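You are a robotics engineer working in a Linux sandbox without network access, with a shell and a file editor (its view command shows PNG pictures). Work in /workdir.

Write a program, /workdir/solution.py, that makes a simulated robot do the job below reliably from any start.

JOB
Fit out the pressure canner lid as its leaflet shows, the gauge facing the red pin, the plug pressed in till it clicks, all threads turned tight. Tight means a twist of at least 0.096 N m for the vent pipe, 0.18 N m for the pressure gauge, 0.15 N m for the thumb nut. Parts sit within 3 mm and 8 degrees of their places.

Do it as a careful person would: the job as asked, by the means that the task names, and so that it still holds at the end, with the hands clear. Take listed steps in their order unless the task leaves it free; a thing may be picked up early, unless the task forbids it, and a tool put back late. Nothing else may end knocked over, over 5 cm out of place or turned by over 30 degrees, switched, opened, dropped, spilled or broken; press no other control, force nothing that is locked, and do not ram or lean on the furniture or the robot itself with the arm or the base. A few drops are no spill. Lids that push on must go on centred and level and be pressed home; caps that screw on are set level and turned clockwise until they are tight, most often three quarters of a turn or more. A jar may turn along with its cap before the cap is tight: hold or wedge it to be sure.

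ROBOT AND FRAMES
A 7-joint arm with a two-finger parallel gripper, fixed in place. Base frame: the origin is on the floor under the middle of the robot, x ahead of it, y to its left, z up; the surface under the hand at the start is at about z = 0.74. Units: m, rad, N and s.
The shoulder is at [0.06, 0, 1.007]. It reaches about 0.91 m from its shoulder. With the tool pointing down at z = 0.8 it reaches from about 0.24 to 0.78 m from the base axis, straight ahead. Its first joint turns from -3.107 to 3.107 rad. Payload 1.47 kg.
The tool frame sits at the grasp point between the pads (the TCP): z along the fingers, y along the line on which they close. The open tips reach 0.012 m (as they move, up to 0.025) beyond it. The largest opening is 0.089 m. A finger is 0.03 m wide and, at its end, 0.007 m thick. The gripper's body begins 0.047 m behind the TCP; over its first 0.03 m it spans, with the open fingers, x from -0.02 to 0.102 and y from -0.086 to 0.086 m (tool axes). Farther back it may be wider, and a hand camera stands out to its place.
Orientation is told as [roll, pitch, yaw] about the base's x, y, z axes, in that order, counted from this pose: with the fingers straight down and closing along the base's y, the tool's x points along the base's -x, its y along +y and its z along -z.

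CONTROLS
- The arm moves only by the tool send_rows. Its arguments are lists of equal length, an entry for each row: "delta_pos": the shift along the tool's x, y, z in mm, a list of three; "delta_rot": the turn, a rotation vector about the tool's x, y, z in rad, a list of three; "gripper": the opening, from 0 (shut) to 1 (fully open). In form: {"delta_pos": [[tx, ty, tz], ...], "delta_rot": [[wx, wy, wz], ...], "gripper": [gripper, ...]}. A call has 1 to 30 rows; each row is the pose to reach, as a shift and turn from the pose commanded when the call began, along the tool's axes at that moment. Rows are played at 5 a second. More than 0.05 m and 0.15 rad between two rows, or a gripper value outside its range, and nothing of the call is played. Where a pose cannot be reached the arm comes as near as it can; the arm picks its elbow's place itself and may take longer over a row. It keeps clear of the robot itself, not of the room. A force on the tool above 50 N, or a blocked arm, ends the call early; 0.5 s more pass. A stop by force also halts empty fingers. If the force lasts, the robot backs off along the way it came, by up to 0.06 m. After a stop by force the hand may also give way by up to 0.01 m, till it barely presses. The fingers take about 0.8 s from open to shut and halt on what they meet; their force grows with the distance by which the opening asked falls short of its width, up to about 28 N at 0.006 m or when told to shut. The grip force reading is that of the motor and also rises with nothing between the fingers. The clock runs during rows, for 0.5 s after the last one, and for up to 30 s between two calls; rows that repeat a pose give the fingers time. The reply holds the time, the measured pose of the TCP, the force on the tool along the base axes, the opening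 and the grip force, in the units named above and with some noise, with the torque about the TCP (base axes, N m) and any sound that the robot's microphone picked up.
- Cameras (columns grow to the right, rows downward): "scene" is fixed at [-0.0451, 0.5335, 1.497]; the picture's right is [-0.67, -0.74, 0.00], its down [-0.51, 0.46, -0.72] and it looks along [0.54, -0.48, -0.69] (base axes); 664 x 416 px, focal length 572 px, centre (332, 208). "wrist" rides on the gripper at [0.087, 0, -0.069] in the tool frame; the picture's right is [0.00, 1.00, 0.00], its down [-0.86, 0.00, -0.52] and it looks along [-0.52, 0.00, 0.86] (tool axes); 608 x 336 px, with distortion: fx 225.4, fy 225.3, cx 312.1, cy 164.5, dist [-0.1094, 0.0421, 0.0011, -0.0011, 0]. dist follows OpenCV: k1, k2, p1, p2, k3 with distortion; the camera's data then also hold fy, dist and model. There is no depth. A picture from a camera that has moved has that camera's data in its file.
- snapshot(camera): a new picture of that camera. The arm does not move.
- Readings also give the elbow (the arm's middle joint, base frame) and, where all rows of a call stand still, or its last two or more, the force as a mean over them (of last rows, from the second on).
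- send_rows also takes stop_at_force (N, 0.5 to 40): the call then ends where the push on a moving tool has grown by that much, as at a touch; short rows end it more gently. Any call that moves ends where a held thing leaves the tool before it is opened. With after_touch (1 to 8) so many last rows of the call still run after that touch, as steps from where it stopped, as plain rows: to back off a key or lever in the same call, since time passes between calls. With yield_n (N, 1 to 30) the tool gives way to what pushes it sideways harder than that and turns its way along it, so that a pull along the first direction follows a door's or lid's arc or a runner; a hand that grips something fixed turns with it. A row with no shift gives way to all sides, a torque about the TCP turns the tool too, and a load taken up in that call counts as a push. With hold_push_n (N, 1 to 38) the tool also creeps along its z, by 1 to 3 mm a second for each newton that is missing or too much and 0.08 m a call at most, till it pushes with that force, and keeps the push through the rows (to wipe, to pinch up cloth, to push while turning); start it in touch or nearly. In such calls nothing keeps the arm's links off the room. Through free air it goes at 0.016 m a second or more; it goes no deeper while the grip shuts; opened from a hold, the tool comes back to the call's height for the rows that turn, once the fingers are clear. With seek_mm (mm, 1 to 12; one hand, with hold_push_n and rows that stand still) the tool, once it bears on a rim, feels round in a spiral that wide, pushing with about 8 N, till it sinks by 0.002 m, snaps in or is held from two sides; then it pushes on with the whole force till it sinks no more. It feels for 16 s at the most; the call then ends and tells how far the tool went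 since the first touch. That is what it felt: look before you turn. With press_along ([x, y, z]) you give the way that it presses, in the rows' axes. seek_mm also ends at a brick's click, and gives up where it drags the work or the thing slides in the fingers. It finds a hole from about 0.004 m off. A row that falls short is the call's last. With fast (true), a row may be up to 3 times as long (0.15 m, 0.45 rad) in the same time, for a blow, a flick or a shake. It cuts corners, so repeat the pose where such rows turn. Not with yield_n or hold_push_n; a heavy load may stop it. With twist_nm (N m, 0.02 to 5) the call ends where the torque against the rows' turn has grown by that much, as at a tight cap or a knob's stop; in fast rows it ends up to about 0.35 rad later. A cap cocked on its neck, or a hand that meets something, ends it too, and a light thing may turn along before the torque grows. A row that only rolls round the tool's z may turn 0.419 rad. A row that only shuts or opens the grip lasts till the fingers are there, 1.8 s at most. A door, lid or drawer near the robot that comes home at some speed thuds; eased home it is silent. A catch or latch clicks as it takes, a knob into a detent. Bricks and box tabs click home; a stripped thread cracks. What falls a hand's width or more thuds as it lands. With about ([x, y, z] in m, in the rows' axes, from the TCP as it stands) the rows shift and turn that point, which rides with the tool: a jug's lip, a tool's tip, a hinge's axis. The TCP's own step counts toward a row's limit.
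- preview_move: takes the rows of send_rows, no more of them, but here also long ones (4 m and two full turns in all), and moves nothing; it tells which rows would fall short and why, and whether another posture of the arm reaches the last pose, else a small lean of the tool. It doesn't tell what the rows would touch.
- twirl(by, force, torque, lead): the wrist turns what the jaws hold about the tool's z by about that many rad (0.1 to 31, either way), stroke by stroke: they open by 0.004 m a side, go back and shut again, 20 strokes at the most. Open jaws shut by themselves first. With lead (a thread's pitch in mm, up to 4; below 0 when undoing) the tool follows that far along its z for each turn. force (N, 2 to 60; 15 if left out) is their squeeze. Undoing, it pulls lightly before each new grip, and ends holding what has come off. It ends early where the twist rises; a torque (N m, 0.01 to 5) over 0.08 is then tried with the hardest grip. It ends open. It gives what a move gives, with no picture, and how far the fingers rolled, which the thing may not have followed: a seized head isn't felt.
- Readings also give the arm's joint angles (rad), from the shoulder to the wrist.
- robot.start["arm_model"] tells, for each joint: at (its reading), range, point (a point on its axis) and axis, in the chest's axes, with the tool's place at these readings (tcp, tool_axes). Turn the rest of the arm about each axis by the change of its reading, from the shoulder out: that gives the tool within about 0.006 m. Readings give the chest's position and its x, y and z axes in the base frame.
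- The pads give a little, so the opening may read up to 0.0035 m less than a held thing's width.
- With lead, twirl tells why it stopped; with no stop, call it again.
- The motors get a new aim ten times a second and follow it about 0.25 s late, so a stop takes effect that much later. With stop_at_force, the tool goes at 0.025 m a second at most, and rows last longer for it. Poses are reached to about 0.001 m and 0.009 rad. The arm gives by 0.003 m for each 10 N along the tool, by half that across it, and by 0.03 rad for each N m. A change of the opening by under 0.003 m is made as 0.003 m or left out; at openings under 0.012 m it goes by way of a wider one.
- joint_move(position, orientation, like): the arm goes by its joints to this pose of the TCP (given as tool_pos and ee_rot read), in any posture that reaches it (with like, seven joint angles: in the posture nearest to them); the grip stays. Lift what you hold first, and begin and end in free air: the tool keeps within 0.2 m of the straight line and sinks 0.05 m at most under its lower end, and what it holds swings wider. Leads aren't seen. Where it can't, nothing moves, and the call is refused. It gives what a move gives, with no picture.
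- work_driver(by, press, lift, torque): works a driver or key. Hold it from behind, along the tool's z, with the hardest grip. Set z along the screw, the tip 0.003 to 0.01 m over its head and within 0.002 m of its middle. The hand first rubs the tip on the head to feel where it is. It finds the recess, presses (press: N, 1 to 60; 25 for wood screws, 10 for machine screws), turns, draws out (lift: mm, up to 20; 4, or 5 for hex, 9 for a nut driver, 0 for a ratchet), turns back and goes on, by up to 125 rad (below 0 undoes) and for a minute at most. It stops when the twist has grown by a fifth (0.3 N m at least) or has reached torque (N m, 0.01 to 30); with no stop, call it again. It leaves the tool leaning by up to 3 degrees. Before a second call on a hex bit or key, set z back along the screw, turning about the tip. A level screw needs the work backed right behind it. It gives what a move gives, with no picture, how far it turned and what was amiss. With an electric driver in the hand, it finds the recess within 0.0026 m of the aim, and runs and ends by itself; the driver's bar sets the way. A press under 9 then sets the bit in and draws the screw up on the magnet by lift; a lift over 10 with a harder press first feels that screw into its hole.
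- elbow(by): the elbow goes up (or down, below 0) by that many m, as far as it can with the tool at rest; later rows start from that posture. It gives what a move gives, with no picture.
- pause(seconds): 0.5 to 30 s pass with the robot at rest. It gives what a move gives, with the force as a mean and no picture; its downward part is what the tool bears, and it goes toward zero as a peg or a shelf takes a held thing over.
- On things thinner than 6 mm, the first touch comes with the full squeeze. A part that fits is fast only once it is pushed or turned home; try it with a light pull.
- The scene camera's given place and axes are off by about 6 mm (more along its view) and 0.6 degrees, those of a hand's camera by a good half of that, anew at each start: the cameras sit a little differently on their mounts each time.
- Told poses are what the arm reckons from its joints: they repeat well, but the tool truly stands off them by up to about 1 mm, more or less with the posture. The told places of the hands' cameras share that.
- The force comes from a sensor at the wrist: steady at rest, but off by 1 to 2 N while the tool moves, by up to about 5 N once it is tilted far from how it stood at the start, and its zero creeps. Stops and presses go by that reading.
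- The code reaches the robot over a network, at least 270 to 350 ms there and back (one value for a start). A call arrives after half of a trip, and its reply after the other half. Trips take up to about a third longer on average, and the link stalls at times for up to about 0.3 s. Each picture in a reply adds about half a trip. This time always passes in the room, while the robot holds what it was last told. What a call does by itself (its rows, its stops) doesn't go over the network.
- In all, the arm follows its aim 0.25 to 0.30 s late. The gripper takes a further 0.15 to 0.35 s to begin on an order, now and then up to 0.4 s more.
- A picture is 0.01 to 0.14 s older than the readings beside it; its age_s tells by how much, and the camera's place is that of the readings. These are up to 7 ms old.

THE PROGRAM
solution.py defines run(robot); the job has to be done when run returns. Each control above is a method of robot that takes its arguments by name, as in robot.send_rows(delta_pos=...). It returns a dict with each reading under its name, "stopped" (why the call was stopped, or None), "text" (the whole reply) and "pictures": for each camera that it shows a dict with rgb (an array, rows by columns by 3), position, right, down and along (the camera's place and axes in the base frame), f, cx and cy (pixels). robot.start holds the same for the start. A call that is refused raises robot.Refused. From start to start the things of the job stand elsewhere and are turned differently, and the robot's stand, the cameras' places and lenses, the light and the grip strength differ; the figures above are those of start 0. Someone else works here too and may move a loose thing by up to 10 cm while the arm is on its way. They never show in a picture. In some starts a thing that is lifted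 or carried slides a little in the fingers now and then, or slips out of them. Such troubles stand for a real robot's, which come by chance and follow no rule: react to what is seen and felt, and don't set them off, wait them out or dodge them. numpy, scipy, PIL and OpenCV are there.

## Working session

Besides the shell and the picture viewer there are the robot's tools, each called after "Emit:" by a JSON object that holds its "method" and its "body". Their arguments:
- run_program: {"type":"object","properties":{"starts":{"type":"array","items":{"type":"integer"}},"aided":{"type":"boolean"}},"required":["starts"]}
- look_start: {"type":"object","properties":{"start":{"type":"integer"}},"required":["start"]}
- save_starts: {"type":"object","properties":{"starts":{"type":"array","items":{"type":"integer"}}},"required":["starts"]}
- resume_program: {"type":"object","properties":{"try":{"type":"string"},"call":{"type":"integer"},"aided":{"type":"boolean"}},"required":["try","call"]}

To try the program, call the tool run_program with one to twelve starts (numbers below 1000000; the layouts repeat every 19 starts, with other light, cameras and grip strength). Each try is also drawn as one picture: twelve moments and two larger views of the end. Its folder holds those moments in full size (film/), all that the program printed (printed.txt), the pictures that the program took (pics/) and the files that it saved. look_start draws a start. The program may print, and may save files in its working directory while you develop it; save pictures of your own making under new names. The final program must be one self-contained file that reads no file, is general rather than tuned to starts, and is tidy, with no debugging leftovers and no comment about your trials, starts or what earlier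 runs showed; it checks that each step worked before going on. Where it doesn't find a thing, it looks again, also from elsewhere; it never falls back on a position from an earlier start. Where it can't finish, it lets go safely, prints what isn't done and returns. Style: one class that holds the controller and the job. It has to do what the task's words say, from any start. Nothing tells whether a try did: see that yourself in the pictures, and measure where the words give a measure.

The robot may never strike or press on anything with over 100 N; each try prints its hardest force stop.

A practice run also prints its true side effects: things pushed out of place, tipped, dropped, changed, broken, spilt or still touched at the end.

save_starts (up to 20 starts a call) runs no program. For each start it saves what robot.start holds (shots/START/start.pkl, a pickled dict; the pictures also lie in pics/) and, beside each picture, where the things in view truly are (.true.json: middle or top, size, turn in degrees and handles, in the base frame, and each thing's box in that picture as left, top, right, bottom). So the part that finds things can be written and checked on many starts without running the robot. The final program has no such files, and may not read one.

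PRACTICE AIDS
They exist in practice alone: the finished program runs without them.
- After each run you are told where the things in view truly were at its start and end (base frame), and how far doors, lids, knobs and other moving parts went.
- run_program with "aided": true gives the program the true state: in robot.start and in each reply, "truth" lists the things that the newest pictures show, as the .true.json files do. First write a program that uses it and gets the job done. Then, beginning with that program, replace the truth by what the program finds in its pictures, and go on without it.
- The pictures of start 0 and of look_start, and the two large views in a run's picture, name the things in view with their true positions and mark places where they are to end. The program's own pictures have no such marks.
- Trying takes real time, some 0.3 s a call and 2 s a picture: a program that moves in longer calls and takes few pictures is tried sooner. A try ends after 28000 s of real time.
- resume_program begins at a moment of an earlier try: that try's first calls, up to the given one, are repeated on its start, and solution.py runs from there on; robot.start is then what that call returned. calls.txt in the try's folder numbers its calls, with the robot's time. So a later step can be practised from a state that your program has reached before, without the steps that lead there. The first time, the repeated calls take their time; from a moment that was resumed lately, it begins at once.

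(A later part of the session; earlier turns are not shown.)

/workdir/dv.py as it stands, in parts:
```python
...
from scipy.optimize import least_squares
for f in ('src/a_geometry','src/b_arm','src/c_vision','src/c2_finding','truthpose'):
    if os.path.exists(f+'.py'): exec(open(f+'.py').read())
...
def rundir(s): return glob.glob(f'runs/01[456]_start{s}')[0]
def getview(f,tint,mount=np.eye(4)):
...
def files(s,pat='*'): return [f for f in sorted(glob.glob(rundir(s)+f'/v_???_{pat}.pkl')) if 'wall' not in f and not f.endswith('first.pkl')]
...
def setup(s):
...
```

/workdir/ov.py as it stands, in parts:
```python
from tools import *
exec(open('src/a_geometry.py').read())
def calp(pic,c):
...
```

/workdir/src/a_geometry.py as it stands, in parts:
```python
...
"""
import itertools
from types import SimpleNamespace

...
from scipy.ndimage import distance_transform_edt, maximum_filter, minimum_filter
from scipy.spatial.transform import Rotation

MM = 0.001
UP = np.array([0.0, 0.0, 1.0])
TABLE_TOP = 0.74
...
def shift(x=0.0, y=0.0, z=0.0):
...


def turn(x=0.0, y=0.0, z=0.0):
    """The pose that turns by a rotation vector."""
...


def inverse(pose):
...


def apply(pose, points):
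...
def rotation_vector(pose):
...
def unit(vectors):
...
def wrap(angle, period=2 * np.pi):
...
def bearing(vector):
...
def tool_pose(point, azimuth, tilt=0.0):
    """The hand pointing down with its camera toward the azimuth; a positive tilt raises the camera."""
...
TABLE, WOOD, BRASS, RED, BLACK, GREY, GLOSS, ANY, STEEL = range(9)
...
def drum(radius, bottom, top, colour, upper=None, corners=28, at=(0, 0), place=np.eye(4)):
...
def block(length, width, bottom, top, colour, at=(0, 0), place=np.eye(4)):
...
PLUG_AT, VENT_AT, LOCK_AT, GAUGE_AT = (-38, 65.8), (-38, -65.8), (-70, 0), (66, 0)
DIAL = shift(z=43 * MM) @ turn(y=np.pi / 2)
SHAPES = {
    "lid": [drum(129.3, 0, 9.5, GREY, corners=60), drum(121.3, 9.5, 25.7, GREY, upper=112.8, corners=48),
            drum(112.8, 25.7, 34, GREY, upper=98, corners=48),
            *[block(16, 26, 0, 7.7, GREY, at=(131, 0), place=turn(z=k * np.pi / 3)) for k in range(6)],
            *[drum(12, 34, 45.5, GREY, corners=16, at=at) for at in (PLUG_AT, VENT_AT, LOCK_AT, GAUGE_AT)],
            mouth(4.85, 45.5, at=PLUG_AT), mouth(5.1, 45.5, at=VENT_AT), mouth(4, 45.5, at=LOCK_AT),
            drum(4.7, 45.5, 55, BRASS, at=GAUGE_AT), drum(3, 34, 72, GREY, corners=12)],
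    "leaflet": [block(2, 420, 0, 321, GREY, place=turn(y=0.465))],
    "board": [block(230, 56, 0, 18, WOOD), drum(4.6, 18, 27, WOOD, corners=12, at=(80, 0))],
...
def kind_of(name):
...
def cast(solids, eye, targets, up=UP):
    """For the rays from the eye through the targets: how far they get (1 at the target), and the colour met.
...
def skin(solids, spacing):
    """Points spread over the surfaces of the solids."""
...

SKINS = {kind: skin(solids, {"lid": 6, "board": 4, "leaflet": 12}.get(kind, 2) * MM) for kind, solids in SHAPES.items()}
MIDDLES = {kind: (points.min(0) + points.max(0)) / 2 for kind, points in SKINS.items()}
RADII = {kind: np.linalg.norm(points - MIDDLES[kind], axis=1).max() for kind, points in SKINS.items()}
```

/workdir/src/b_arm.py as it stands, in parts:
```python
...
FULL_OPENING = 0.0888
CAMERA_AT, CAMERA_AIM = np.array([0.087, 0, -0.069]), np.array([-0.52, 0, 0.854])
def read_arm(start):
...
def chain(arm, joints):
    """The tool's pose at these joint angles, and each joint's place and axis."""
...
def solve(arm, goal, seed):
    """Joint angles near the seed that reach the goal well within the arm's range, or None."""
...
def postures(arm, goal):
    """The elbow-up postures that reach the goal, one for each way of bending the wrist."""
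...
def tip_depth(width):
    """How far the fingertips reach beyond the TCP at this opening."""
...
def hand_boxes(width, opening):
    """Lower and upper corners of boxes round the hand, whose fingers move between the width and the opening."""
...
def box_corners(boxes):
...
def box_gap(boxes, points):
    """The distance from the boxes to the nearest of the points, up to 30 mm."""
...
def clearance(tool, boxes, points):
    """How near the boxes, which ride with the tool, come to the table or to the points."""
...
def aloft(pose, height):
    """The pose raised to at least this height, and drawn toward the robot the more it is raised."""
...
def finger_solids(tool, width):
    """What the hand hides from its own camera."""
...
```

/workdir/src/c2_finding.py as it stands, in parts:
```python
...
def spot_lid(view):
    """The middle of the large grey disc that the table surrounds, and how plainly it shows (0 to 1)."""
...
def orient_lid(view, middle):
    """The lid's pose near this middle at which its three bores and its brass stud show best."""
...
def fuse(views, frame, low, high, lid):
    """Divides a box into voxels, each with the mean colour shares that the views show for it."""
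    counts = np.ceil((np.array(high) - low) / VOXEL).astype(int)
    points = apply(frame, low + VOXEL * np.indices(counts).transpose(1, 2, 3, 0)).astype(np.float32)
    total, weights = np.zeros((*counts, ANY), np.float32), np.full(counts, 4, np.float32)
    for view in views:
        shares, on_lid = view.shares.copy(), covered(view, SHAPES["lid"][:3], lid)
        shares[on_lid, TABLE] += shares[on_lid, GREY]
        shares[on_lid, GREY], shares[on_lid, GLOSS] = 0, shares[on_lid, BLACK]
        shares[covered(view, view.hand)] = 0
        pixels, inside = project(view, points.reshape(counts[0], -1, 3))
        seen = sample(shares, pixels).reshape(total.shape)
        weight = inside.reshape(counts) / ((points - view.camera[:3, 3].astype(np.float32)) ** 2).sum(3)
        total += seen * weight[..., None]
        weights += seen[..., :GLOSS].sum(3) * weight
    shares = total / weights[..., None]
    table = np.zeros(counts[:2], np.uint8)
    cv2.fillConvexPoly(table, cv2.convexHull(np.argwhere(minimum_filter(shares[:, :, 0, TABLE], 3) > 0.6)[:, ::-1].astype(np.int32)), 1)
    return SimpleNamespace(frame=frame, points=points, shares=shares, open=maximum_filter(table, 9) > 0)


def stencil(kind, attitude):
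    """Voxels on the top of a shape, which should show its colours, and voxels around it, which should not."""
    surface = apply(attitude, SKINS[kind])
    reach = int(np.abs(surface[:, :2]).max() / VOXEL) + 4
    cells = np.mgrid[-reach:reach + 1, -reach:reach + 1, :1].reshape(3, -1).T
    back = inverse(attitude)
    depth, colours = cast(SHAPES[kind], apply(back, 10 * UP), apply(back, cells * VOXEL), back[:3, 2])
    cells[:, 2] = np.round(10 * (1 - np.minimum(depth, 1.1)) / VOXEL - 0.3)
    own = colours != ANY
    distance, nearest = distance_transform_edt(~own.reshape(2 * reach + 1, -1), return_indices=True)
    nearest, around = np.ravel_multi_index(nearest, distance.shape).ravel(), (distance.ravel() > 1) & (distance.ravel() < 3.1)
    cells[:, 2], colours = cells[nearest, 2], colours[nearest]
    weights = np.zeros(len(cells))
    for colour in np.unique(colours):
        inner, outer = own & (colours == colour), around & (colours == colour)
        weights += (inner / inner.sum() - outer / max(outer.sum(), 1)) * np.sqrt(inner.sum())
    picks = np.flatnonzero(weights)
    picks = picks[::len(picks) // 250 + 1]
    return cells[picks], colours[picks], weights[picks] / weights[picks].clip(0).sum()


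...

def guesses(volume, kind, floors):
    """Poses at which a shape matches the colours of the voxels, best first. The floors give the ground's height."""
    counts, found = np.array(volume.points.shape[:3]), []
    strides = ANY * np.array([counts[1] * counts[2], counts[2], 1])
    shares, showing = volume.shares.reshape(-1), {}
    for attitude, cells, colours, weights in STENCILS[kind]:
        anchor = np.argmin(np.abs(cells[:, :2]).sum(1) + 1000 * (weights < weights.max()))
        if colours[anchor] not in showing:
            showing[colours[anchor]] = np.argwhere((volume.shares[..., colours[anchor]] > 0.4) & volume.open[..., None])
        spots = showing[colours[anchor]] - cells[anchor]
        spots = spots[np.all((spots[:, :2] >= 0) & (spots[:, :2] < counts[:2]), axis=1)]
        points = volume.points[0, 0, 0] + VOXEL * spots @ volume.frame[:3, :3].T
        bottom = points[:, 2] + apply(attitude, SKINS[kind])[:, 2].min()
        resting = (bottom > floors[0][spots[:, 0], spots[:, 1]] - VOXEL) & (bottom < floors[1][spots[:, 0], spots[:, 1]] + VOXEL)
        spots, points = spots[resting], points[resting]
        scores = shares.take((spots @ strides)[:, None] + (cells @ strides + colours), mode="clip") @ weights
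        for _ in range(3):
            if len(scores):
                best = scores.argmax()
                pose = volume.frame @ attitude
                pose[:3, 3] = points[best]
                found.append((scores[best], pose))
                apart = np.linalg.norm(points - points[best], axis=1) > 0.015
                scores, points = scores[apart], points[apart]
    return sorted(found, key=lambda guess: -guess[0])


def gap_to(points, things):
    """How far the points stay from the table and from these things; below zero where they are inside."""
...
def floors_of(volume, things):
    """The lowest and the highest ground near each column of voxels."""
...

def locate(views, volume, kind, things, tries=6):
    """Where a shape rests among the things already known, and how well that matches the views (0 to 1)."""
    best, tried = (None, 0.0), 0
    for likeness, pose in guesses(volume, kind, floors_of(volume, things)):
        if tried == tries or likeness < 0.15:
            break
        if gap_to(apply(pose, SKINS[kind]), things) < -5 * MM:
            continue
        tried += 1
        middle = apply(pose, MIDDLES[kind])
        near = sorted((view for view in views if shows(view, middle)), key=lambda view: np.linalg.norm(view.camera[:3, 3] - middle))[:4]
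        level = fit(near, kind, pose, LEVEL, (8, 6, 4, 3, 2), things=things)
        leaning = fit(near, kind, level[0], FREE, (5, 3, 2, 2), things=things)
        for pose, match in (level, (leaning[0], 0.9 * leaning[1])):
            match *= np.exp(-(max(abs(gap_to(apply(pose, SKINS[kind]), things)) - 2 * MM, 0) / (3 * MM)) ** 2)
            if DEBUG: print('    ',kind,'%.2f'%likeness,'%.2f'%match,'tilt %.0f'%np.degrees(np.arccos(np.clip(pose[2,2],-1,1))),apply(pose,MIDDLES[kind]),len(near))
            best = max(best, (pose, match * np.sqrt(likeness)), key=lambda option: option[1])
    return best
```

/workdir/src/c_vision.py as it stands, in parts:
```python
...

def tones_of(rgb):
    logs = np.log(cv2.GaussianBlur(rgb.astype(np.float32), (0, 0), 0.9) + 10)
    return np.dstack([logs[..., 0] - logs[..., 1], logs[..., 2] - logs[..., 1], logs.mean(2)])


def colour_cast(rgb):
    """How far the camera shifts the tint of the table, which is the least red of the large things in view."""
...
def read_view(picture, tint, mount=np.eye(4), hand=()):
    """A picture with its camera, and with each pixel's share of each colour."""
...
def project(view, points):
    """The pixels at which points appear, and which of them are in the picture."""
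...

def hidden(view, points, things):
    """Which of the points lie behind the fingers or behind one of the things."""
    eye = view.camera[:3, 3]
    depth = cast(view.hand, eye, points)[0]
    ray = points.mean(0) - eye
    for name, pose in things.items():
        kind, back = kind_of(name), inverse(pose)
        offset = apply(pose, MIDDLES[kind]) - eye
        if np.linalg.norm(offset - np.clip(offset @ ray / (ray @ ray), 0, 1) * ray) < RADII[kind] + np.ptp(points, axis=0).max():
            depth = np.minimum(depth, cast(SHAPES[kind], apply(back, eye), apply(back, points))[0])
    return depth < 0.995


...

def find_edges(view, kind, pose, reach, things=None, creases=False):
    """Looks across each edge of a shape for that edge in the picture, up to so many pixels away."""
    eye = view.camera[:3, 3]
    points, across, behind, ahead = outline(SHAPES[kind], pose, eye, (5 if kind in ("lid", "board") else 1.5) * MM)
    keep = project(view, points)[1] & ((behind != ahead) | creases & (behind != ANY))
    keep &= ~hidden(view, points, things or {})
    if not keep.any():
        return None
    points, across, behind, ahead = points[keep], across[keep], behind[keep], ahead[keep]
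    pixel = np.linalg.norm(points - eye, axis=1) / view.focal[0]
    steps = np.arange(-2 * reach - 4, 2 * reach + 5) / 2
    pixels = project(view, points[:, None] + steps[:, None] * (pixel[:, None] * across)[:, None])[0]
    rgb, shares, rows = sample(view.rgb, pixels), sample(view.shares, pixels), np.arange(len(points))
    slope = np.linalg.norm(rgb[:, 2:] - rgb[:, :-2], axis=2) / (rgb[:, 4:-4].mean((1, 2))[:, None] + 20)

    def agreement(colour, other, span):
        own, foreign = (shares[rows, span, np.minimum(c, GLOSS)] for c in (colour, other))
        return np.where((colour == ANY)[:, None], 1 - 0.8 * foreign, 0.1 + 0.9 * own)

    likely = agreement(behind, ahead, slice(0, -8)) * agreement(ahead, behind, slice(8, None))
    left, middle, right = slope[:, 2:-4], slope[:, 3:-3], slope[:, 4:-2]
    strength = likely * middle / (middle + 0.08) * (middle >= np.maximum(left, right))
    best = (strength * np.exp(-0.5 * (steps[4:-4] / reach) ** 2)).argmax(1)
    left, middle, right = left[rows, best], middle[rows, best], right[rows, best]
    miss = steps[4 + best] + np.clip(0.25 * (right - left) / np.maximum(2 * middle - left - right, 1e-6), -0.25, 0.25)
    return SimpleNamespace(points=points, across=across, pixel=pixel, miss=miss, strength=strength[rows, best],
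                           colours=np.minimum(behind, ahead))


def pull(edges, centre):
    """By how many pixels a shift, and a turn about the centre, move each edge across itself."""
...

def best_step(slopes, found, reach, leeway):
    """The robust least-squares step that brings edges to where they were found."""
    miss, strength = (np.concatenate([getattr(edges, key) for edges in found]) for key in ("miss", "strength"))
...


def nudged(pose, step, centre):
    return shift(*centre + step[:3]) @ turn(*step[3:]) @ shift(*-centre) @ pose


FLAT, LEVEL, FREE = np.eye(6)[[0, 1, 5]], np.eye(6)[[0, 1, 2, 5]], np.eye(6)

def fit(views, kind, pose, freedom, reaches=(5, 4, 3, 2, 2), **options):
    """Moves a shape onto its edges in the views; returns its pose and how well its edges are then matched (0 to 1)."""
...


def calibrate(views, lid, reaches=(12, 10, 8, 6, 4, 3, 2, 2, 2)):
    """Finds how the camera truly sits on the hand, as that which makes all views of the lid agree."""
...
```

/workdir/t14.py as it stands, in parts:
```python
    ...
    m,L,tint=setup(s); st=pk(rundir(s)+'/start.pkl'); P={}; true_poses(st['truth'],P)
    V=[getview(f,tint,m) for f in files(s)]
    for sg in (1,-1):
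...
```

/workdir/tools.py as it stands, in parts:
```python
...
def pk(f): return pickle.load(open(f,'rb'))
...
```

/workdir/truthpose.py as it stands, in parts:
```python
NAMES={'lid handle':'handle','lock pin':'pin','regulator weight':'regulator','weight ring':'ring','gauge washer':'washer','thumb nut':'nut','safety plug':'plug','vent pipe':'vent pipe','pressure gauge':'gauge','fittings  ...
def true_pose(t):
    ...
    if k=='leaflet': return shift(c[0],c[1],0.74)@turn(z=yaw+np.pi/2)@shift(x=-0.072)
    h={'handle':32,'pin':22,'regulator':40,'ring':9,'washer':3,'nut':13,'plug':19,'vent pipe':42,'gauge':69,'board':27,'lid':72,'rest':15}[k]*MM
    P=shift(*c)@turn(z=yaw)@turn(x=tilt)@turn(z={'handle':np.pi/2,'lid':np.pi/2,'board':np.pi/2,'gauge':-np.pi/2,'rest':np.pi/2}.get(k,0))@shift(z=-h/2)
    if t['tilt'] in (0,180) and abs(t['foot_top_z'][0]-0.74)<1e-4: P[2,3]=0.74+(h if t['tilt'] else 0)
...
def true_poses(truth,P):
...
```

View /workdir/tmp/b.png

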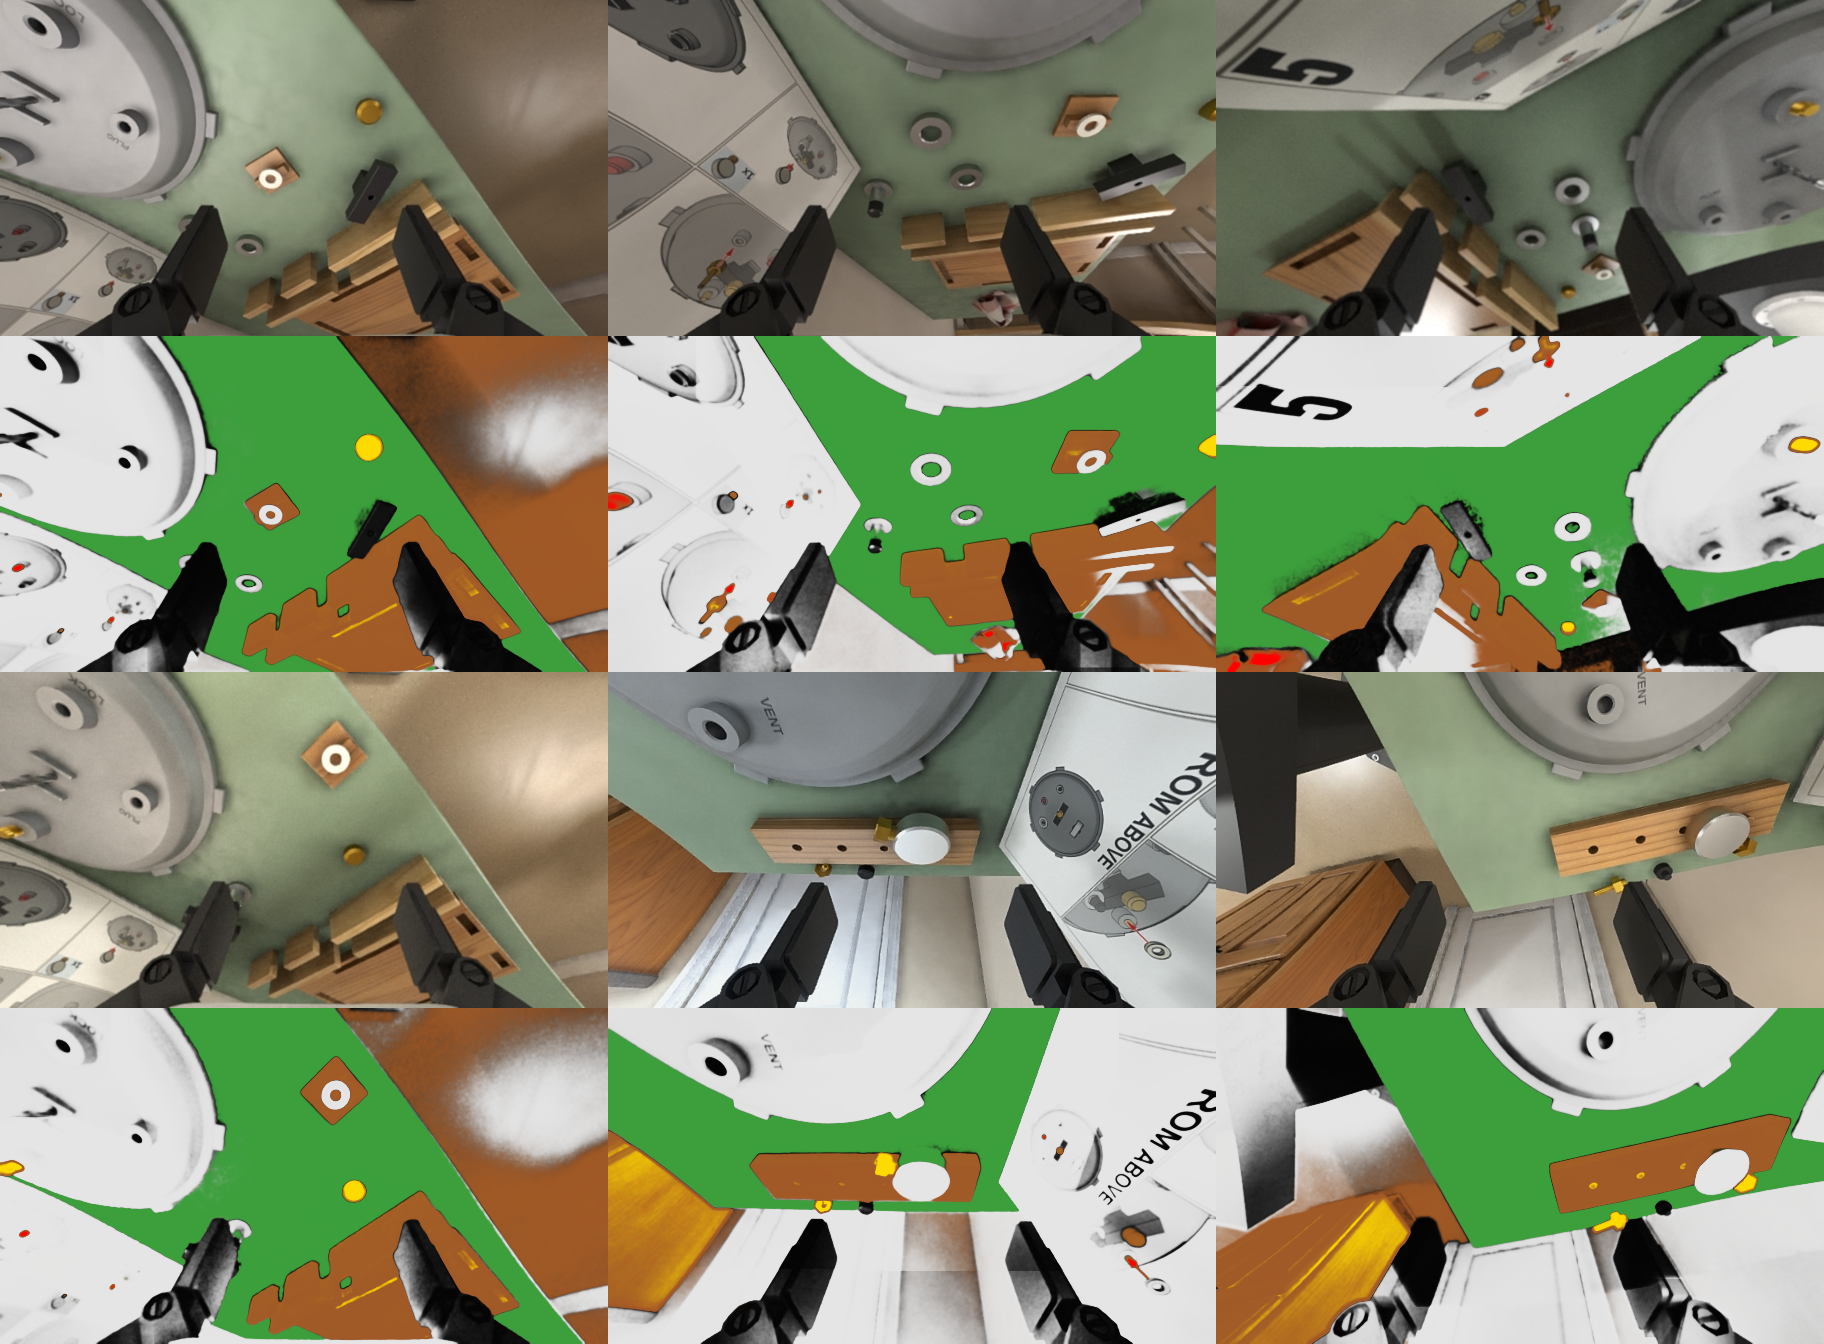

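```bash
cd /workdir && sed -i 's/    V=\[getview(f,tint,m) for f in files(s)\]/    V=[getview(f,tint,m) for f in files(s)]; [true_poses(v.raw["truth"],P) for v in V]/' t14.py && python3 t14.py && echo ok
```

```text
ok
```

View /workdir/tmp/b.png

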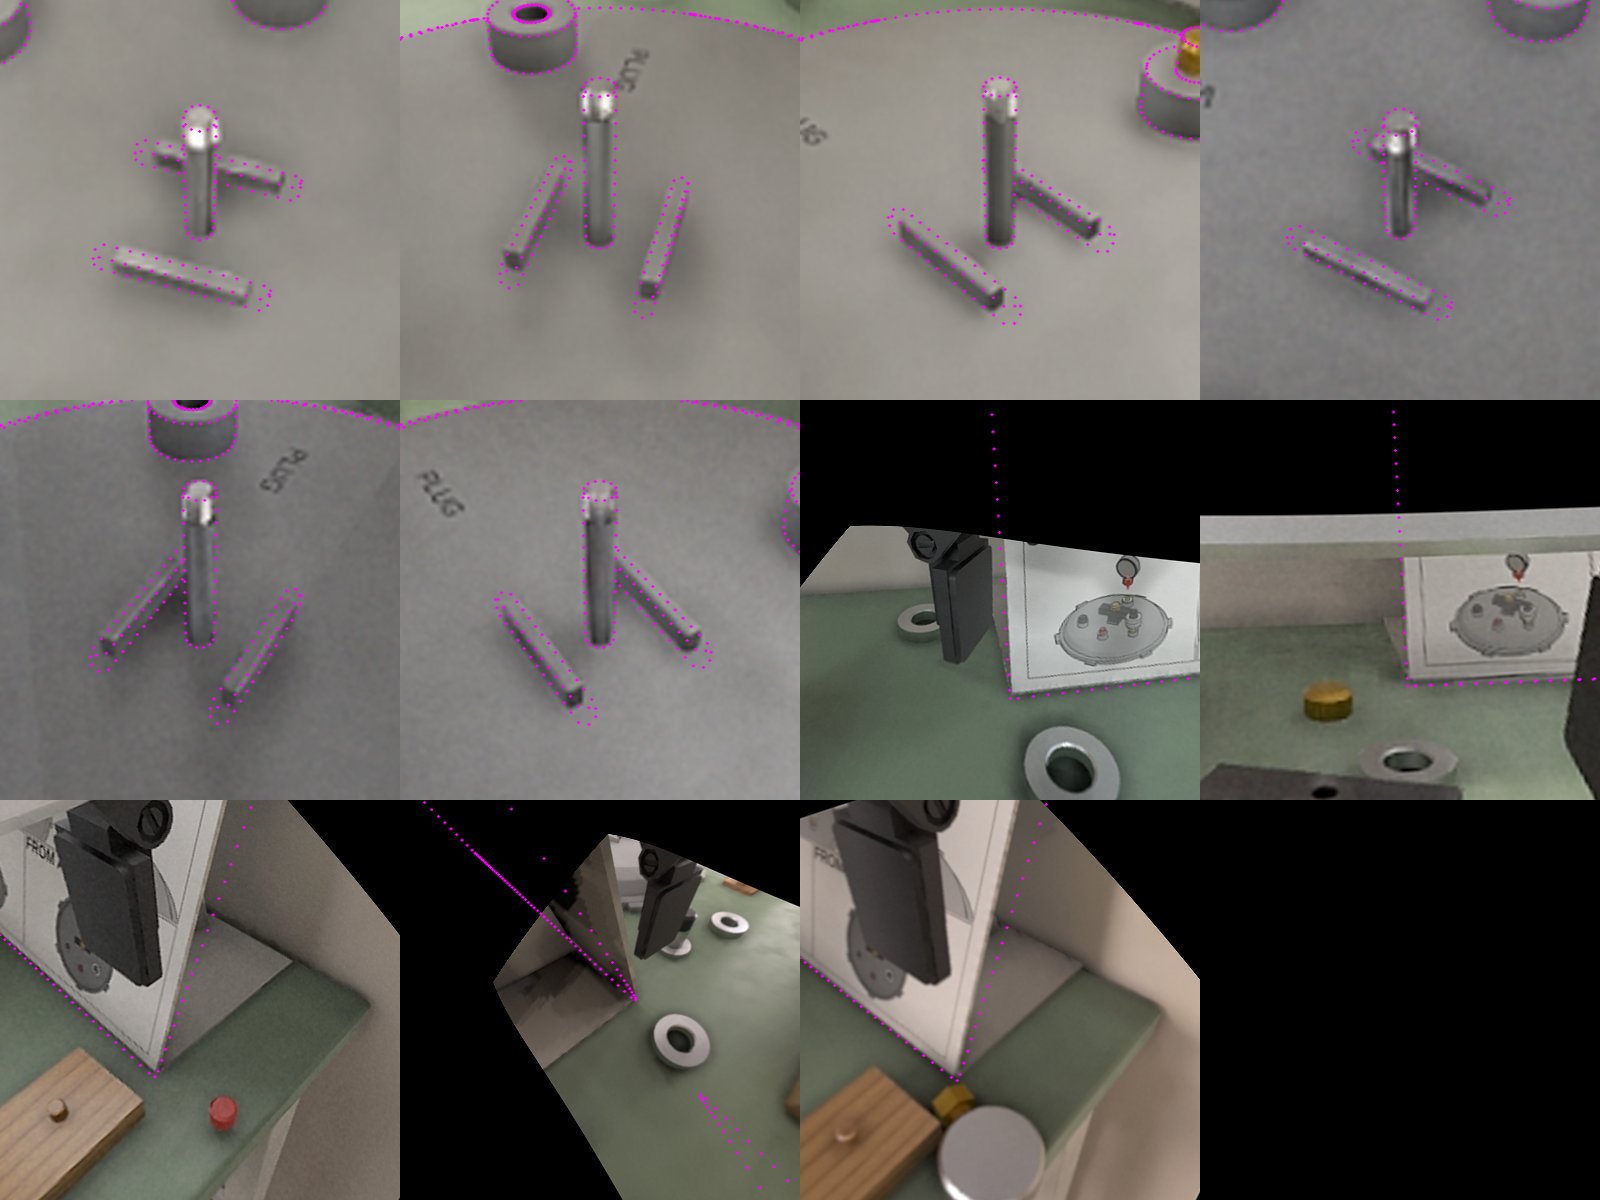

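```bash
cd /workdir && sed -i 's/(5 if kind in ("lid", "board") else 1.5) \* MM/EDGE_SPACING.get(kind, 1.5) * MM/; s/^def tones_of(rgb):/EDGE_SPACING = {"lid": 5, "board": 5, "leaflet": 8}\n\n\ndef tones_of(rgb):/' src/c_vision.py && cat > t15.py <<'E'
from dv import *
D=[]
for s in range(100,119,2):
    m,L,tint=setup(s); st=pk(rundir(s)+'/start.pkl'); P={}; true_poses(st['truth'],P)
    V=[getview(f,tint,m) for f in files(s)[:16]]; [true_poses(v.raw["truth"],P) for v in V]
    D.append((V,P['leaflet']))
for ang in (0.36,0.38,0.40,0.42,0.44,0.465):
  for w in (420,):
    SHAPES['leaflet']=[block(2,w,0,287/np.cos(ang),GREY,place=turn(y=ang)),block(135,w,0,1.5,GREY,at=(68,0))]
    R=[fit(V,'leaflet',T,FLAT,(4,3,2)) for V,T in D]
    print(ang,w,np.mean([r[1] for r in R]).round(3),np.mean([(inverse(T)@r[0])[:2,3]/MM for r,(V,T) in zip(R,D)],0))
print([t for t in st['truth'] if 'leaflet' in t['name']])
E
python3 t15.py
```

```text
0.36 420 0.396 [1.841 1.23 ]
0.38 420 0.392 [1.894 1.28 ]
0.4 420 0.391 [1.908 1.341]
0.42 420 0.389 [1.923 1.359]
0.44 420 0.388 [1.914 1.376]
0.465 420 0.388 [1.899 1.397]
[{'name': 'canner lid leaflet', 'centre': [0.724, 0.01, 0.883], 'size': [0.42, 0.145, 0.287], 'yaw': -90.0, 'tilt': 0, 'foot_top_z': [0.74, 1.027]}]
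```

```bash
cd /workdir && python3 - <<'E'
s=open('src/a_geometry.py').read()
s=s.replace('"leaflet": [block(2, 420, 0, 321, GREY, place=turn(y=0.465))],','"leaflet": [block(2, 420, 0, 312, GREY, place=turn(y=0.39)), block(140, 420, 0, 1.5, GREY, at=(70, 0))],')
s=s.replace('drum(4.7, 45.5, 55, BRASS, at=GAUGE_AT), drum(3, 34, 72, GREY, corners=12)],','drum(4.7, 45.5, 55, BRASS, at=GAUGE_AT), drum(3, 34, 72, GREY, corners=12),\n            *[block(3, 28, 34, 38, GREY, at=(side * 13.5, 0)) for side in (-1, 1)]],')
s=s.replace('{"lid": 6, "board": 4, "leaflet": 12}','{"lid": 5, "board": 4, "leaflet": 10}')
s=s.replace("import itertools\n","import functools\nimport itertools\n")
open('src/a_geometry.py','w').write(s)
s=open('src/c_vision.py').read()
a=s.index("def best_step("); b=s.index("def nudged(")
s=s[:a]+'''def best_step(slopes, found, reach, leeway, strayed=0.0):
    """The robust least-squares step that brings edges to where they were found, without straying far."""
    miss, strength = (np.concatenate([getattr(edges, key) for edges in found]) for key in ("miss", "strength"))
    step = np.zeros(len(leeway))
    for scale in (reach, reach / 2, reach / 4, reach / 4):
        weights = strength ** 2 / (1 + ((miss - slopes @ step) / (scale + 0.1)) ** 2)
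        step = np.linalg.solve(slopes.T * weights @ slopes + np.diag(leeway ** -2.0), slopes.T * weights @ miss - strayed / leeway ** 2)
    return step


'''+s[b:]
a=s.index("def fit("); b=s.index("def calibrate(")
s=s[:a]+'''def fit(views, kind, pose, freedom, reaches=(5, 4, 3, 2, 2), leeway=(3 * MM, 0.1), **options):
    """Moves a shape onto its edges in the views; returns its pose and how well its edges are then matched (0 to 1)."""
    leeway, strayed = np.abs(freedom) @ np.repeat(leeway, 3), np.zeros(len(freedom))
    for reach in reaches:
        centre = apply(pose, MIDDLES[kind])
        found = [edges for edges in (find_edges(view, kind, pose, reach, **options) for view in views) if edges]
        if not found:
            return pose, 0.0
        slopes = np.vstack([pull(edges, centre) for edges in found]) @ freedom.T
        step = best_step(slopes, found, reach, leeway, strayed)
        pose, strayed = nudged(pose, step @ freedom, centre), strayed + step
    miss, strength = (np.concatenate([getattr(edges, key) for edges in found]) for key in ("miss", "strength"))
    return pose, float(np.mean(strength * np.exp(-0.5 * ((miss - slopes @ step) / 0.8) ** 2)))


'''+s[b:]
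a=s.index("def hidden("); b=s.index("def find_edges(")
s=s[:a]+'''def hidden(eye, points, things, hand=()):
    """Which of the points lie behind one of the things, or behind the fingers."""
    depth, ray = cast(hand, eye, points)[0], points.mean(0) - eye
    for name, pose in things.items():
        kind, back = kind_of(name), inverse(pose)
        offset = apply(pose, MIDDLES[kind]) - eye
        if np.linalg.norm(offset - np.clip(offset @ ray / (ray @ ray), 0, 1) * ray) < RADII[kind] + np.ptp(points, axis=0).max():
            depth = np.minimum(depth, cast(SHAPES[kind], apply(back, eye), apply(back, points))[0])
    return depth < 0.995


def nearest(views, point, count):
    """The views that show a point from nearest by."""
    views = [view for view in views
             if project(view, point[None])[1][0] and not hidden(view.camera[:3, 3], point[None], {}, view.hand)[0]]
    return sorted(views, key=lambda view: np.linalg.norm(view.camera[:3, 3] - point))[:count]


'''+s[b:]
s=s.replace("keep &= ~hidden(view, points, things or {})","keep &= ~hidden(eye, points, things or {}, view.hand)")
open('src/c_vision.py','w').write(s)
s=open('src/c2_finding.py').read()
a=s.index("def locate(")
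s=s[:a]+'''def settle(views, kind, pose, things):
    """Fits a shape near a guessed pose, level or leaning; the match counts less if it then floats or sinks in."""
    level = fit(views, kind, pose, LEVEL, (8, 6, 4, 3, 2), things=things)
    leaning = fit(views, kind, level[0], FREE, (5, 4, 3, 2, 2), things=things)
    options = []
    for pose, match in (level, (leaning[0], 0.9 * leaning[1])):
        afloat = max(abs(gap_to(apply(pose, SKINS[kind]), things)) - 2 * MM, 0)
        options.append((pose, match * np.exp(-(afloat / (3 * MM)) ** 2)))
    return max(options, key=lambda option: option[1])


def locate(views, volume, kind, things, tries=7):
    """Where a shape rests among the things already known, and how well that matches the views (0 to 1)."""
    best, tried = (None, 0.0), []
    for likeness, pose in guesses(volume, kind, floors_of(volume, things)):
        middle = apply(pose, MIDDLES[kind])
        if len(tried) == tries or likeness < 0.15:
            break
        if sum(np.linalg.norm(middle - other) < 0.03 for other in tried) > 4 or gap_to(apply(pose, SKINS[kind]), things) < -5 * MM:
            continue
        tried.append(middle)
        pose, match = settle(nearest(views, middle, 4), kind, pose, things)
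        best = max(best, (pose, match * np.sqrt(likeness)), key=lambda option: option[1])
    return best
'''
s=s.replace("distance, nearest = distance","distance, source = distance").replace("nearest, around = np.ravel_multi_index(nearest,","source, around = np.ravel_multi_index(source,").replace("cells[nearest, 2], colours[nearest]","cells[source, 2], colours[source]")
s=s.replace("    return SimpleNamespace(frame=frame, points=points, shares=shares, open=maximum_filter(table, 9) > 0)","    return SimpleNamespace(frame=frame, points=points, shares=shares, table=table > 0)")
s=s.replace("volume.open[..., None]","volume.table[..., None]")
s=s.replace('''    table = np.zeros(counts[:2], np.uint8)
    cv2.fillConvexPoly(table, cv2.convexHull(np.argwhere(minimum_filter(shares[:, :, 0, TABLE], 3) > 0.6)[:, ::-1].astype(np.int32)), 1)
    return SimpleNamespace(frame=frame, points=points, shares=shares, table=table > 0)
''','''    return SimpleNamespace(frame=frame, points=points, shares=shares)


def table_outline(volume):
    """The convex outline of the table's top, as far as the voxels hold it."""
    top = minimum_filter(volume.shares[:, :, 0, TABLE], 3) > 0.6
    return cv2.convexHull(volume.points[top, 0, :2])[:, 0]


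def inset(table, points):
    """How far inside the table's outline the points lie."""
    inward = unit(np.roll(table, -1, 0) - table)[:, ::-1] * [-1, 1]
    return (points[..., :2] @ inward.T - (table * inward).sum(1)).min(-1)
''')
s=s.replace('def guesses(volume, kind, floors):\n    """Poses at which a shape matches the colours of the voxels, best first. The floors give the ground\'s height."""','def guesses(volume, kind, things, table):\n    """Poses at which a shape rests on something and matches the colours of the voxels, best first."""\n    floors, on_table = floors_of(volume, things), inset(table, volume.points[:, :, :1]) > -0.012')
s=s.replace("volume.table[..., None]","on_table").replace("guesses(volume, kind, floors_of(volume, things))","guesses(volume, kind, things, table)").replace("def locate(views, volume, kind, things, tries=7)","def locate(views, volume, kind, things, table, tries=7)")
open('src/c2_finding.py','w').write(s)
E
cat > src/c3_grasps.py <<'E'


# ---------------------------------------------------------------- ways to hold the parts, and where they go

ACROSS = turn(z=np.pi / 2)
# The width between the fingers, the stretch of the frame's z that they may touch, and the frame, whose y they close along.
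HOLDS = {
    "handle": [(21.5, 10, 32, ACROSS), (75, 18.5, 32, np.eye(4))],
    "nut": [(24, 0, 9.7, np.eye(4))],
    "plug": [(20, 9.5, 17.5, np.eye(4)), (8, 0, 9.5, np.eye(4))],
    "pin": [(15, 11.5, 21, np.eye(4)), (6.6, 0, 11.5, np.eye(4))],
    "vent pipe": [(22, 6.5, 16.7, np.eye(4)), (6.8, 18, 41, np.eye(4))],
    "regulator": [(17.6, 16, 38, np.eye(4))],
    "ring": [(38, 0, 9, np.eye(4))],
    "washer": [(24.4, 0, 3, np.eye(4))],
    "gauge": [(52, -8.8, 10, DIAL), (20, 38, 62, ACROSS)],
}
# The tilts, from best to worst, at which a part may be set down on the table to be taken anew.
PARKING = {"handle": (0, 90, -90), "nut": (0, 90, -90), "plug": (0, 90, -90), "pin": (0, 90, -90), "vent pipe": (90, -90),
           "regulator": (0, 104, -104), "ring": (0,), "washer": (0,), "gauge": (90, -90)}


def seat(at, entry, release, home, lead=0, torque=0):
    """Heights of a part's underside above the table: where it meets its seat, is let go, and ends."""
    return SimpleNamespace(at=np.array([*at, 0]) * MM, entry=entry * MM, release=release * MM, home=home * MM, lead=lead, torque=torque)


SEATS = {
    "handle": seat((0, 0), 72, 34, 34),
    "nut": seat((0, 0), 72, 72, 66, lead=1.25, torque=0.25),
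    "plug": seat(PLUG_AT, 46, 44, 37),
    "pin": seat(LOCK_AT, 46, 35, 35),
    "vent pipe": seat(VENT_AT, 46, 44, 40, lead=1.0, torque=0.16),
    "regulator": seat(VENT_AT, 82, 58, 58),
    "first ring": seat(VENT_AT, 98, 65, 64),
    "second ring": seat(VENT_AT, 98, 74, 73),
    "washer": seat(GAUGE_AT, 55, 49, 46),
    "gauge": seat(GAUGE_AT, 55, 53, 49, lead=1.25, torque=0.3),
}


@functools.cache
def grasps_of(kind):
    """Tool poses in the part's frame at which the pads cover enough of it, each with a cost."""
    found = []
    for width, low, high, frame in HOLDS[kind]:
        line, tip = np.arange(low + 0.25, high, 0.5)[:, None] * MM * UP, tip_depth(width * MM)
        for pitch in range(-180, 180, 10):
            centred = tool_pose(line.mean(0), 0, np.radians(pitch))
            touched = apply(inverse(centred), line) / MM
            for aside, depth in itertools.product(range(-12, 13, 4), (0, 1, 2, 3, 4.5, 6, 8, 11)):
                cover = 0.5 * np.sum((np.abs(touched[:, 0] + aside) < 14) & (touched[:, 2] < depth - 0.7))
                if cover >= min(4, 0.5 * (high - low)):
                    found.append(SimpleNamespace(
                        tool=frame @ centred @ shift(-aside * MM, 0, depth * MM - tip), way=(width, pitch), width=width * MM,
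                        opening=max(width + 7, 14) * MM, centre=apply(frame, line.mean(0)),
                        cost=3 * (1 - min(cover / min(high - low, 12), 1)) + abs(aside) / 20 + 0.1 * max(5 - depth, 0)))
    return found


def lean_costs(tools, grasp_corners):
    """What the tilt of these tool poses and their nearness to the table cost; infinite where they won't do."""
    tilt = np.arccos(np.clip(-tools[:, 2, 2], -1, 1))
    gap = np.einsum("nk,nck->nc", tools[:, 2, :3], grasp_corners).min(1) + tools[:, 2, 3] - TABLE_TOP
    cost = 0.8 * tilt + 5 * np.abs(tools[:, 2, 1]) + 4 * np.maximum(tilt - 1.2, 0) + 0.3 * np.maximum(3 - gap / MM, 0)
    return np.where((gap > 0.9 * MM) & (tilt < 1.45) & (np.abs(tools[:, 2, 1]) < 0.4) & (tools[:, 2, 0] > -0.72), cost, np.inf)


def ranked_grasps(kind, pose, target):
    """The grasps that suit a part both at its pose and at the target, cheapest first, with the tool's pose for picking."""
    grasps = grasps_of(kind)
    corners = {grasp.width: box_corners(hand_boxes(grasp.width, grasp.opening)) for grasp in {g.width: g for g in grasps}.values()}
    tools, corners = np.array([grasp.tool for grasp in grasps]), np.array([corners[grasp.width] for grasp in grasps])
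    costs = np.array([grasp.cost for grasp in grasps]) + lean_costs(target @ tools, corners)
    spins = np.radians(range(0, 360, 180 if kind in ("handle", "gauge") else 15))
    if len(spins) > 2:
        spins = spins + bearing(pose[2, :2])
    options = []
    for spin in spins:
        picks = pose @ turn(z=spin) @ tools
        total = costs + lean_costs(picks, corners)
        options += [(total[index], index, spin, picks[index]) for index in np.flatnonzero(np.isfinite(total))]
    return sorted(options, key=lambda option: option[0])


def swept(points):
    """The points as a hand sees them that comes straight down."""
    return np.vstack([points - rise * UP for rise in (0, 0.014, 0.028)])
E
cat > src/d_motion.py <<'E'


class Setback(Exception):
    """A step didn't work; it may be tried again."""


class CannerFitter:
    """Moves the robot, keeps track of where things are, and does the job step by step."""

    def __init__(self, robot):
        self.robot = robot
        self.reading = robot.start
        self.arm = read_arm(robot.start)
        self.opening = FULL_OPENING
        self.tint = None
        self.mount = np.eye(4)
        self.poses = {}
        self.table = None
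        self.clutter = np.zeros((0, 3))
        self.held = None
        self.done = []

    # ------------------------------------------------------------ moving

    @property
    def tool(self):
        pose = shift(*self.reading["tool_pos"])
        pose[:3, :3] = Rotation.from_euler("xyz", self.reading["ee_rot"]).as_matrix() * [-1, 1, -1]
        return pose

    @property
    def joints(self):
        return np.array(self.reading["joint angles"])

    def note(self, reading):
        """Keeps a reading, and notices if the fingers have lost what they held."""
        self.reading = reading
        if self.held and (reading["grip_width"] < self.held.width - 2.5 * MM or "left the tool" in (reading["stopped"] or "")):
            name, self.held = self.held.name, None
            self.poses[name] = shift(*self.tool[:2, 3], TABLE_TOP)
            raise Setback(f"the {name} slipped out of the fingers")

    def glide(self, goal, step=0.02, turn_step=0.1, rest=0, **guards):
        """Moves the tool along a straight line; tells whether it went all the way."""
        move = inverse(self.tool) @ goal
        offset, spin = move[:3, 3], rotation_vector(move)
        rows = int(np.clip(np.ceil(max(np.linalg.norm(offset) / step, np.linalg.norm(spin) / turn_step)), 1, 30 - rest))
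        shares = np.minimum(np.arange(1, rows + rest + 1) / rows, 1)[:, None]
        self.note(self.robot.send_rows(delta_pos=(shares * offset / MM).tolist(), delta_rot=(shares * spin).tolist(),
                                       gripper=[self.opening / FULL_OPENING] * len(shares), **guards))
        return not self.reading["stopped"] and np.linalg.norm(self.tool[:3, 3] - goal[:3, 3]) < 3 * MM

    def rise(self, height):
        self.glide(shift(z=height) @ self.tool, step=0.008)

    def grip(self, opening):
        if abs(opening - self.opening) > MM:
            self.opening = min(opening, FULL_OPENING)
            self.glide(self.tool, rest=2)
        return self.reading["grip_width"]

    def things(self, *except_for):
        return {name: pose for name, pose in self.poses.items() if name not in except_for}

    def obstacles(self, *except_for):
        points = [apply(pose, SKINS[kind_of(name)]) for name, pose in self.things(*except_for).items()]
        return np.vstack([self.clutter, apply(self.poses["leaflet"], WALL), *points])

    def arm_is_clear(self, joints, points):
        places = chain(self.arm, joints)[1]
        balls = places[5] + np.linspace(0, 1, 6)[:, None] * (places[3] - places[5])
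        points = points[points[:, 2] > balls[:, 2].min() - 0.075]
        return balls[:, 2].min() > TABLE_TOP + 0.075 and not (np.linalg.norm(points[:, None] - balls, axis=2) < 0.075).any()

    def path_is_clear(self, start, end, points, margin):
        width = self.reading["grip_width"]
        boxes = hand_boxes(width, width)
        if self.held:
            load = apply(self.held.pose, SKINS[kind_of(self.held.name)])
            boxes = np.vstack([boxes, [[load.min(0), load.max(0)]]])
        for joints in np.linspace(start, end, int(np.abs(end - start).max() / 0.05) + 3)[1:]:
            if clearance(chain(self.arm, joints)[0], boxes, points) < margin or not self.arm_is_clear(joints, points):
                return False
        return True

    def travel(self, goal, joints):
        """Goes to a pose by the lowest way that is clear; tells whether it got there."""
        points = self.obstacles()
        for rise in (0, 0.02, 0.04, 0.06, 0.09, 0.14, 0.2, 0.28):
            height = min(self.tool[2, 3], goal[2, 3]) + rise
            high = [aloft(pose, height) for pose in (self.tool, goal)]
            stays = np.allclose(high[0], self.tool)
            turning = [self.joints if stays else solve(self.arm, high[0], self.joints), solve(self.arm, high[1], joints)]
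            if turning[0] is None or turning[1] is None or not self.path_is_clear(*turning, points, 10 * MM):
                continue
            if not np.allclose(high[1], goal) and not self.path_is_clear(turning[1], joints, points, 0.1 * MM):
                continue
            if not stays and not self.glide(high[0]):
                return False
            try:
                self.note(self.robot.joint_move(
                    position=high[1][:3, 3].tolist(), like=turning[1].tolist(),
                    orientation=Rotation.from_matrix(high[1][:3, :3] * [-1, 1, -1]).as_euler("xyz").tolist()))
            except self.robot.Refused:
                continue
            return not self.reading["stopped"] and self.glide(goal, rest=1)
        return False

    # ------------------------------------------------------------ looking

    def picture(self):
        picture = self.robot.snapshot(camera="wrist")["pictures"]["wrist"]
        if self.tint is None:
            self.tint = colour_cast(picture["rgb"])
        return read_view(picture, self.tint, self.mount, finger_solids(self.tool, self.reading["grip_width"]))

    def look(self, target, distance, slant, others=(), name=None):
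        """Takes a picture of the target, so far off the vertical, from a side that the other views don't have."""
        points, boxes = self.obstacles(), hand_boxes(FULL_OPENING, FULL_OPENING)
        sight = apply(self.poses[name], SKINS[kind_of(name)][::25]) if name else target[None] + 0.02 * UP
        options = []
        for azimuth, tilt, farther in itertools.product(np.radians(range(0, 360, 30)), np.radians([-15, 0, 15, 31, 48, 65]), (0, 0.05)):
            pose = tool_pose(target, azimuth, tilt) @ shift(*-(CAMERA_AT + (distance + farther) * CAMERA_AIM))
            ray = unit(apply(pose, CAMERA_AT) - target)
            likeness = max((ray @ unit(view.camera[:3, 3] - target) for view in others), default=0)
            options.append((8 * max(likeness - 0.7, 0) + 1.5 * abs(np.arccos(ray[2]) - slant) + 0.3 * abs(tilt) + 15 * farther, pose))
        reachable = []
        for cost, pose in sorted(options, key=lambda option: option[0]):
            if len(reachable) > 8:
                break
            if clearance(pose, boxes, points) > 12 * MM:
                cost += 2 * hidden(apply(pose, CAMERA_AT), sight, self.things(name)).mean()
                reachable += [(cost + 0.15 * np.abs(joints - self.joints).max(), pose, joints) for joints in postures(self.arm, pose)]
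        for _, pose, joints in sorted(reachable, key=lambda option: option[0]):
            if self.travel(pose, joints):
                self.grip(FULL_OPENING)
                return [self.picture()]
        return []

    def look_around(self, target, distance, count=2, name=None):
        views = []
        for _ in range(count):
            views += self.look(target, distance, 0.55, views, name)
        return views
E
cat > src/e_job.py <<'E'

    def find_lid(self):
        """Finds the lid and the leaflet behind it, and learns from the lid how the hand's camera sits."""
        picture = self.robot.start["pictures"]["scene"]
        for attempt in range(4):
            middle, plainness = spot_lid(read_view(picture, colour_cast(picture["rgb"])))
            if plainness > 0.6:
                break
            self.glide(shift(z=0.03) @ turn(z=0.25 * (-1) ** attempt * (attempt + 1)) @ self.tool)
            picture = self.robot.snapshot(camera="scene")["pictures"]["scene"]
        else:
            raise Setback("the lid isn't to be seen")
        lid = shift(*middle) @ turn(z=bearing(middle))
        self.poses = {"lid": lid, "leaflet": lid @ shift(x=0.2)}
        above = tool_pose(middle, bearing(middle), 0.547) @ shift(*-(CAMERA_AT + 0.33 * CAMERA_AIM))
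        if not any(self.travel(above, joints) for joints in postures(self.arm, above)):
            raise Setback("there is no way to the lid")
        views = [self.picture()]
        lid = orient_lid(views[0], spot_lid(views[0])[0])
        self.poses = {"lid": lid, "leaflet": lid @ shift(x=LEAFLET_BEHIND - 0.02)}
        self.clutter = apply(self.poses["leaflet"], np.vstack([SKINS["leaflet"] + [0, side, 0] for side in (-0.06, 0.06)]))
        views += self.look_around(apply(lid, [0, 0, 0.04]), 0.19, 3)
        self.mount, self.poses["lid"] = calibrate(views, lid)
        if self.follow_lid(views) < 0.25:
            raise Setback("the lid doesn't look as it should")
        return views

    def follow_lid(self, views):
        self.poses["lid"], match = fit(views, "lid", self.poses["lid"], LEVEL, (8, 6, 4, 3, 2, 2), things=self.things("lid"))
        return match

    def scan(self, slant):
        """Pictures from all over the work place."""
        return [view for spot in SCAN_SPOTS for view in self.look(apply(self.poses["lid"], [*spot, 0]), 0.26, slant)]

    def survey(self):
        """Finds the lid, the parts and what is in the way."""
        views = self.find_lid() + self.scan(0)
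        self.mount, lid = calibrate(views, self.poses["lid"] @ shift(z=TABLE_TOP - self.poses["lid"][2, 3]))
        leaflets = [fit(views, "leaflet", lid @ shift(LEAFLET_BEHIND, side), FLAT, (12, 8, 4, 2)) for side in np.arange(-0.06, 0.07, 0.02)]
        self.poses = {"lid": lid, "leaflet": max(leaflets, key=lambda option: option[1])[0]}
        volume = fuse(views, lid, *WORK_PLACE, lid)
        self.table = table_outline(volume)
        for name in FINDING_ORDER:
            pose, match = locate(views, volume, kind_of(name), self.poses, self.table)
            if match > 0.17:
                self.poses[name] = pose
        wood = volume.points[:, :, 2:][volume.shares[:, :, 2:, WOOD] > 0.8]
        known = cKDTree(np.vstack([apply(pose, SKINS[kind_of(name)]) for name, pose in self.poses.items()]))
        self.clutter = wood[(inset(self.table, wood) > 0.01) & (known.query(wood)[0] > 0.015)][::2]

    def search(self, name, views, middle, radius):
        """Looks for a part in the views, within a square; tells whether it is there."""
        others = self.things(name)
        volume = fuse(views, shift(*middle[:2], TABLE_TOP), [-radius, -radius, 0], [radius, radius, 0.1], self.poses["lid"])
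        pose, match = locate(views, volume, kind_of(name), others, self.table)
        if match > 0.2:
            self.poses[name] = pose
        return match > 0.2

    def sight(self, name):
        """Finds a loose part from close by: where it was last seen, else around there, else anywhere."""
        kind = kind_of(name)
        for attempt in range(5):
            if name in self.poses:
                middle = apply(self.poses[name], MIDDLES[kind])
                views = self.look_around(middle, 0.15, name=name)
                if self.search(name, views, middle, 0.06) and np.linalg.norm(apply(self.poses[name], MIDDLES[kind]) - middle) < 0.03:
                    return views
                if self.search(name, self.look_around(middle, 0.24, 3), middle, 0.16):
                    continue
            self.poses.pop(name, None)
            views = self.scan(0.2 * attempt) + self.look_around(apply(self.poses["lid"], [0, 0, 0.04]), 0.22)
            self.search(name, views, self.poses["lid"][:3, 3], 0.42)
        raise Setback(f"the {name} isn't to be found")

    # ------------------------------------------------------------ picking and placing

    def stance(self, tool, grasp, own, points):
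        """What it costs that the hand comes near things at this grasp; infinite where it touches them."""
        back = inverse(tool)
        closing = hand_boxes(grasp.width + 0.6 * MM, grasp.opening)
        if box_gap(closing, apply(back, own)) == 0 or box_gap(hand_boxes(grasp.opening, grasp.opening), apply(back, swept(own))) < 2 * MM:
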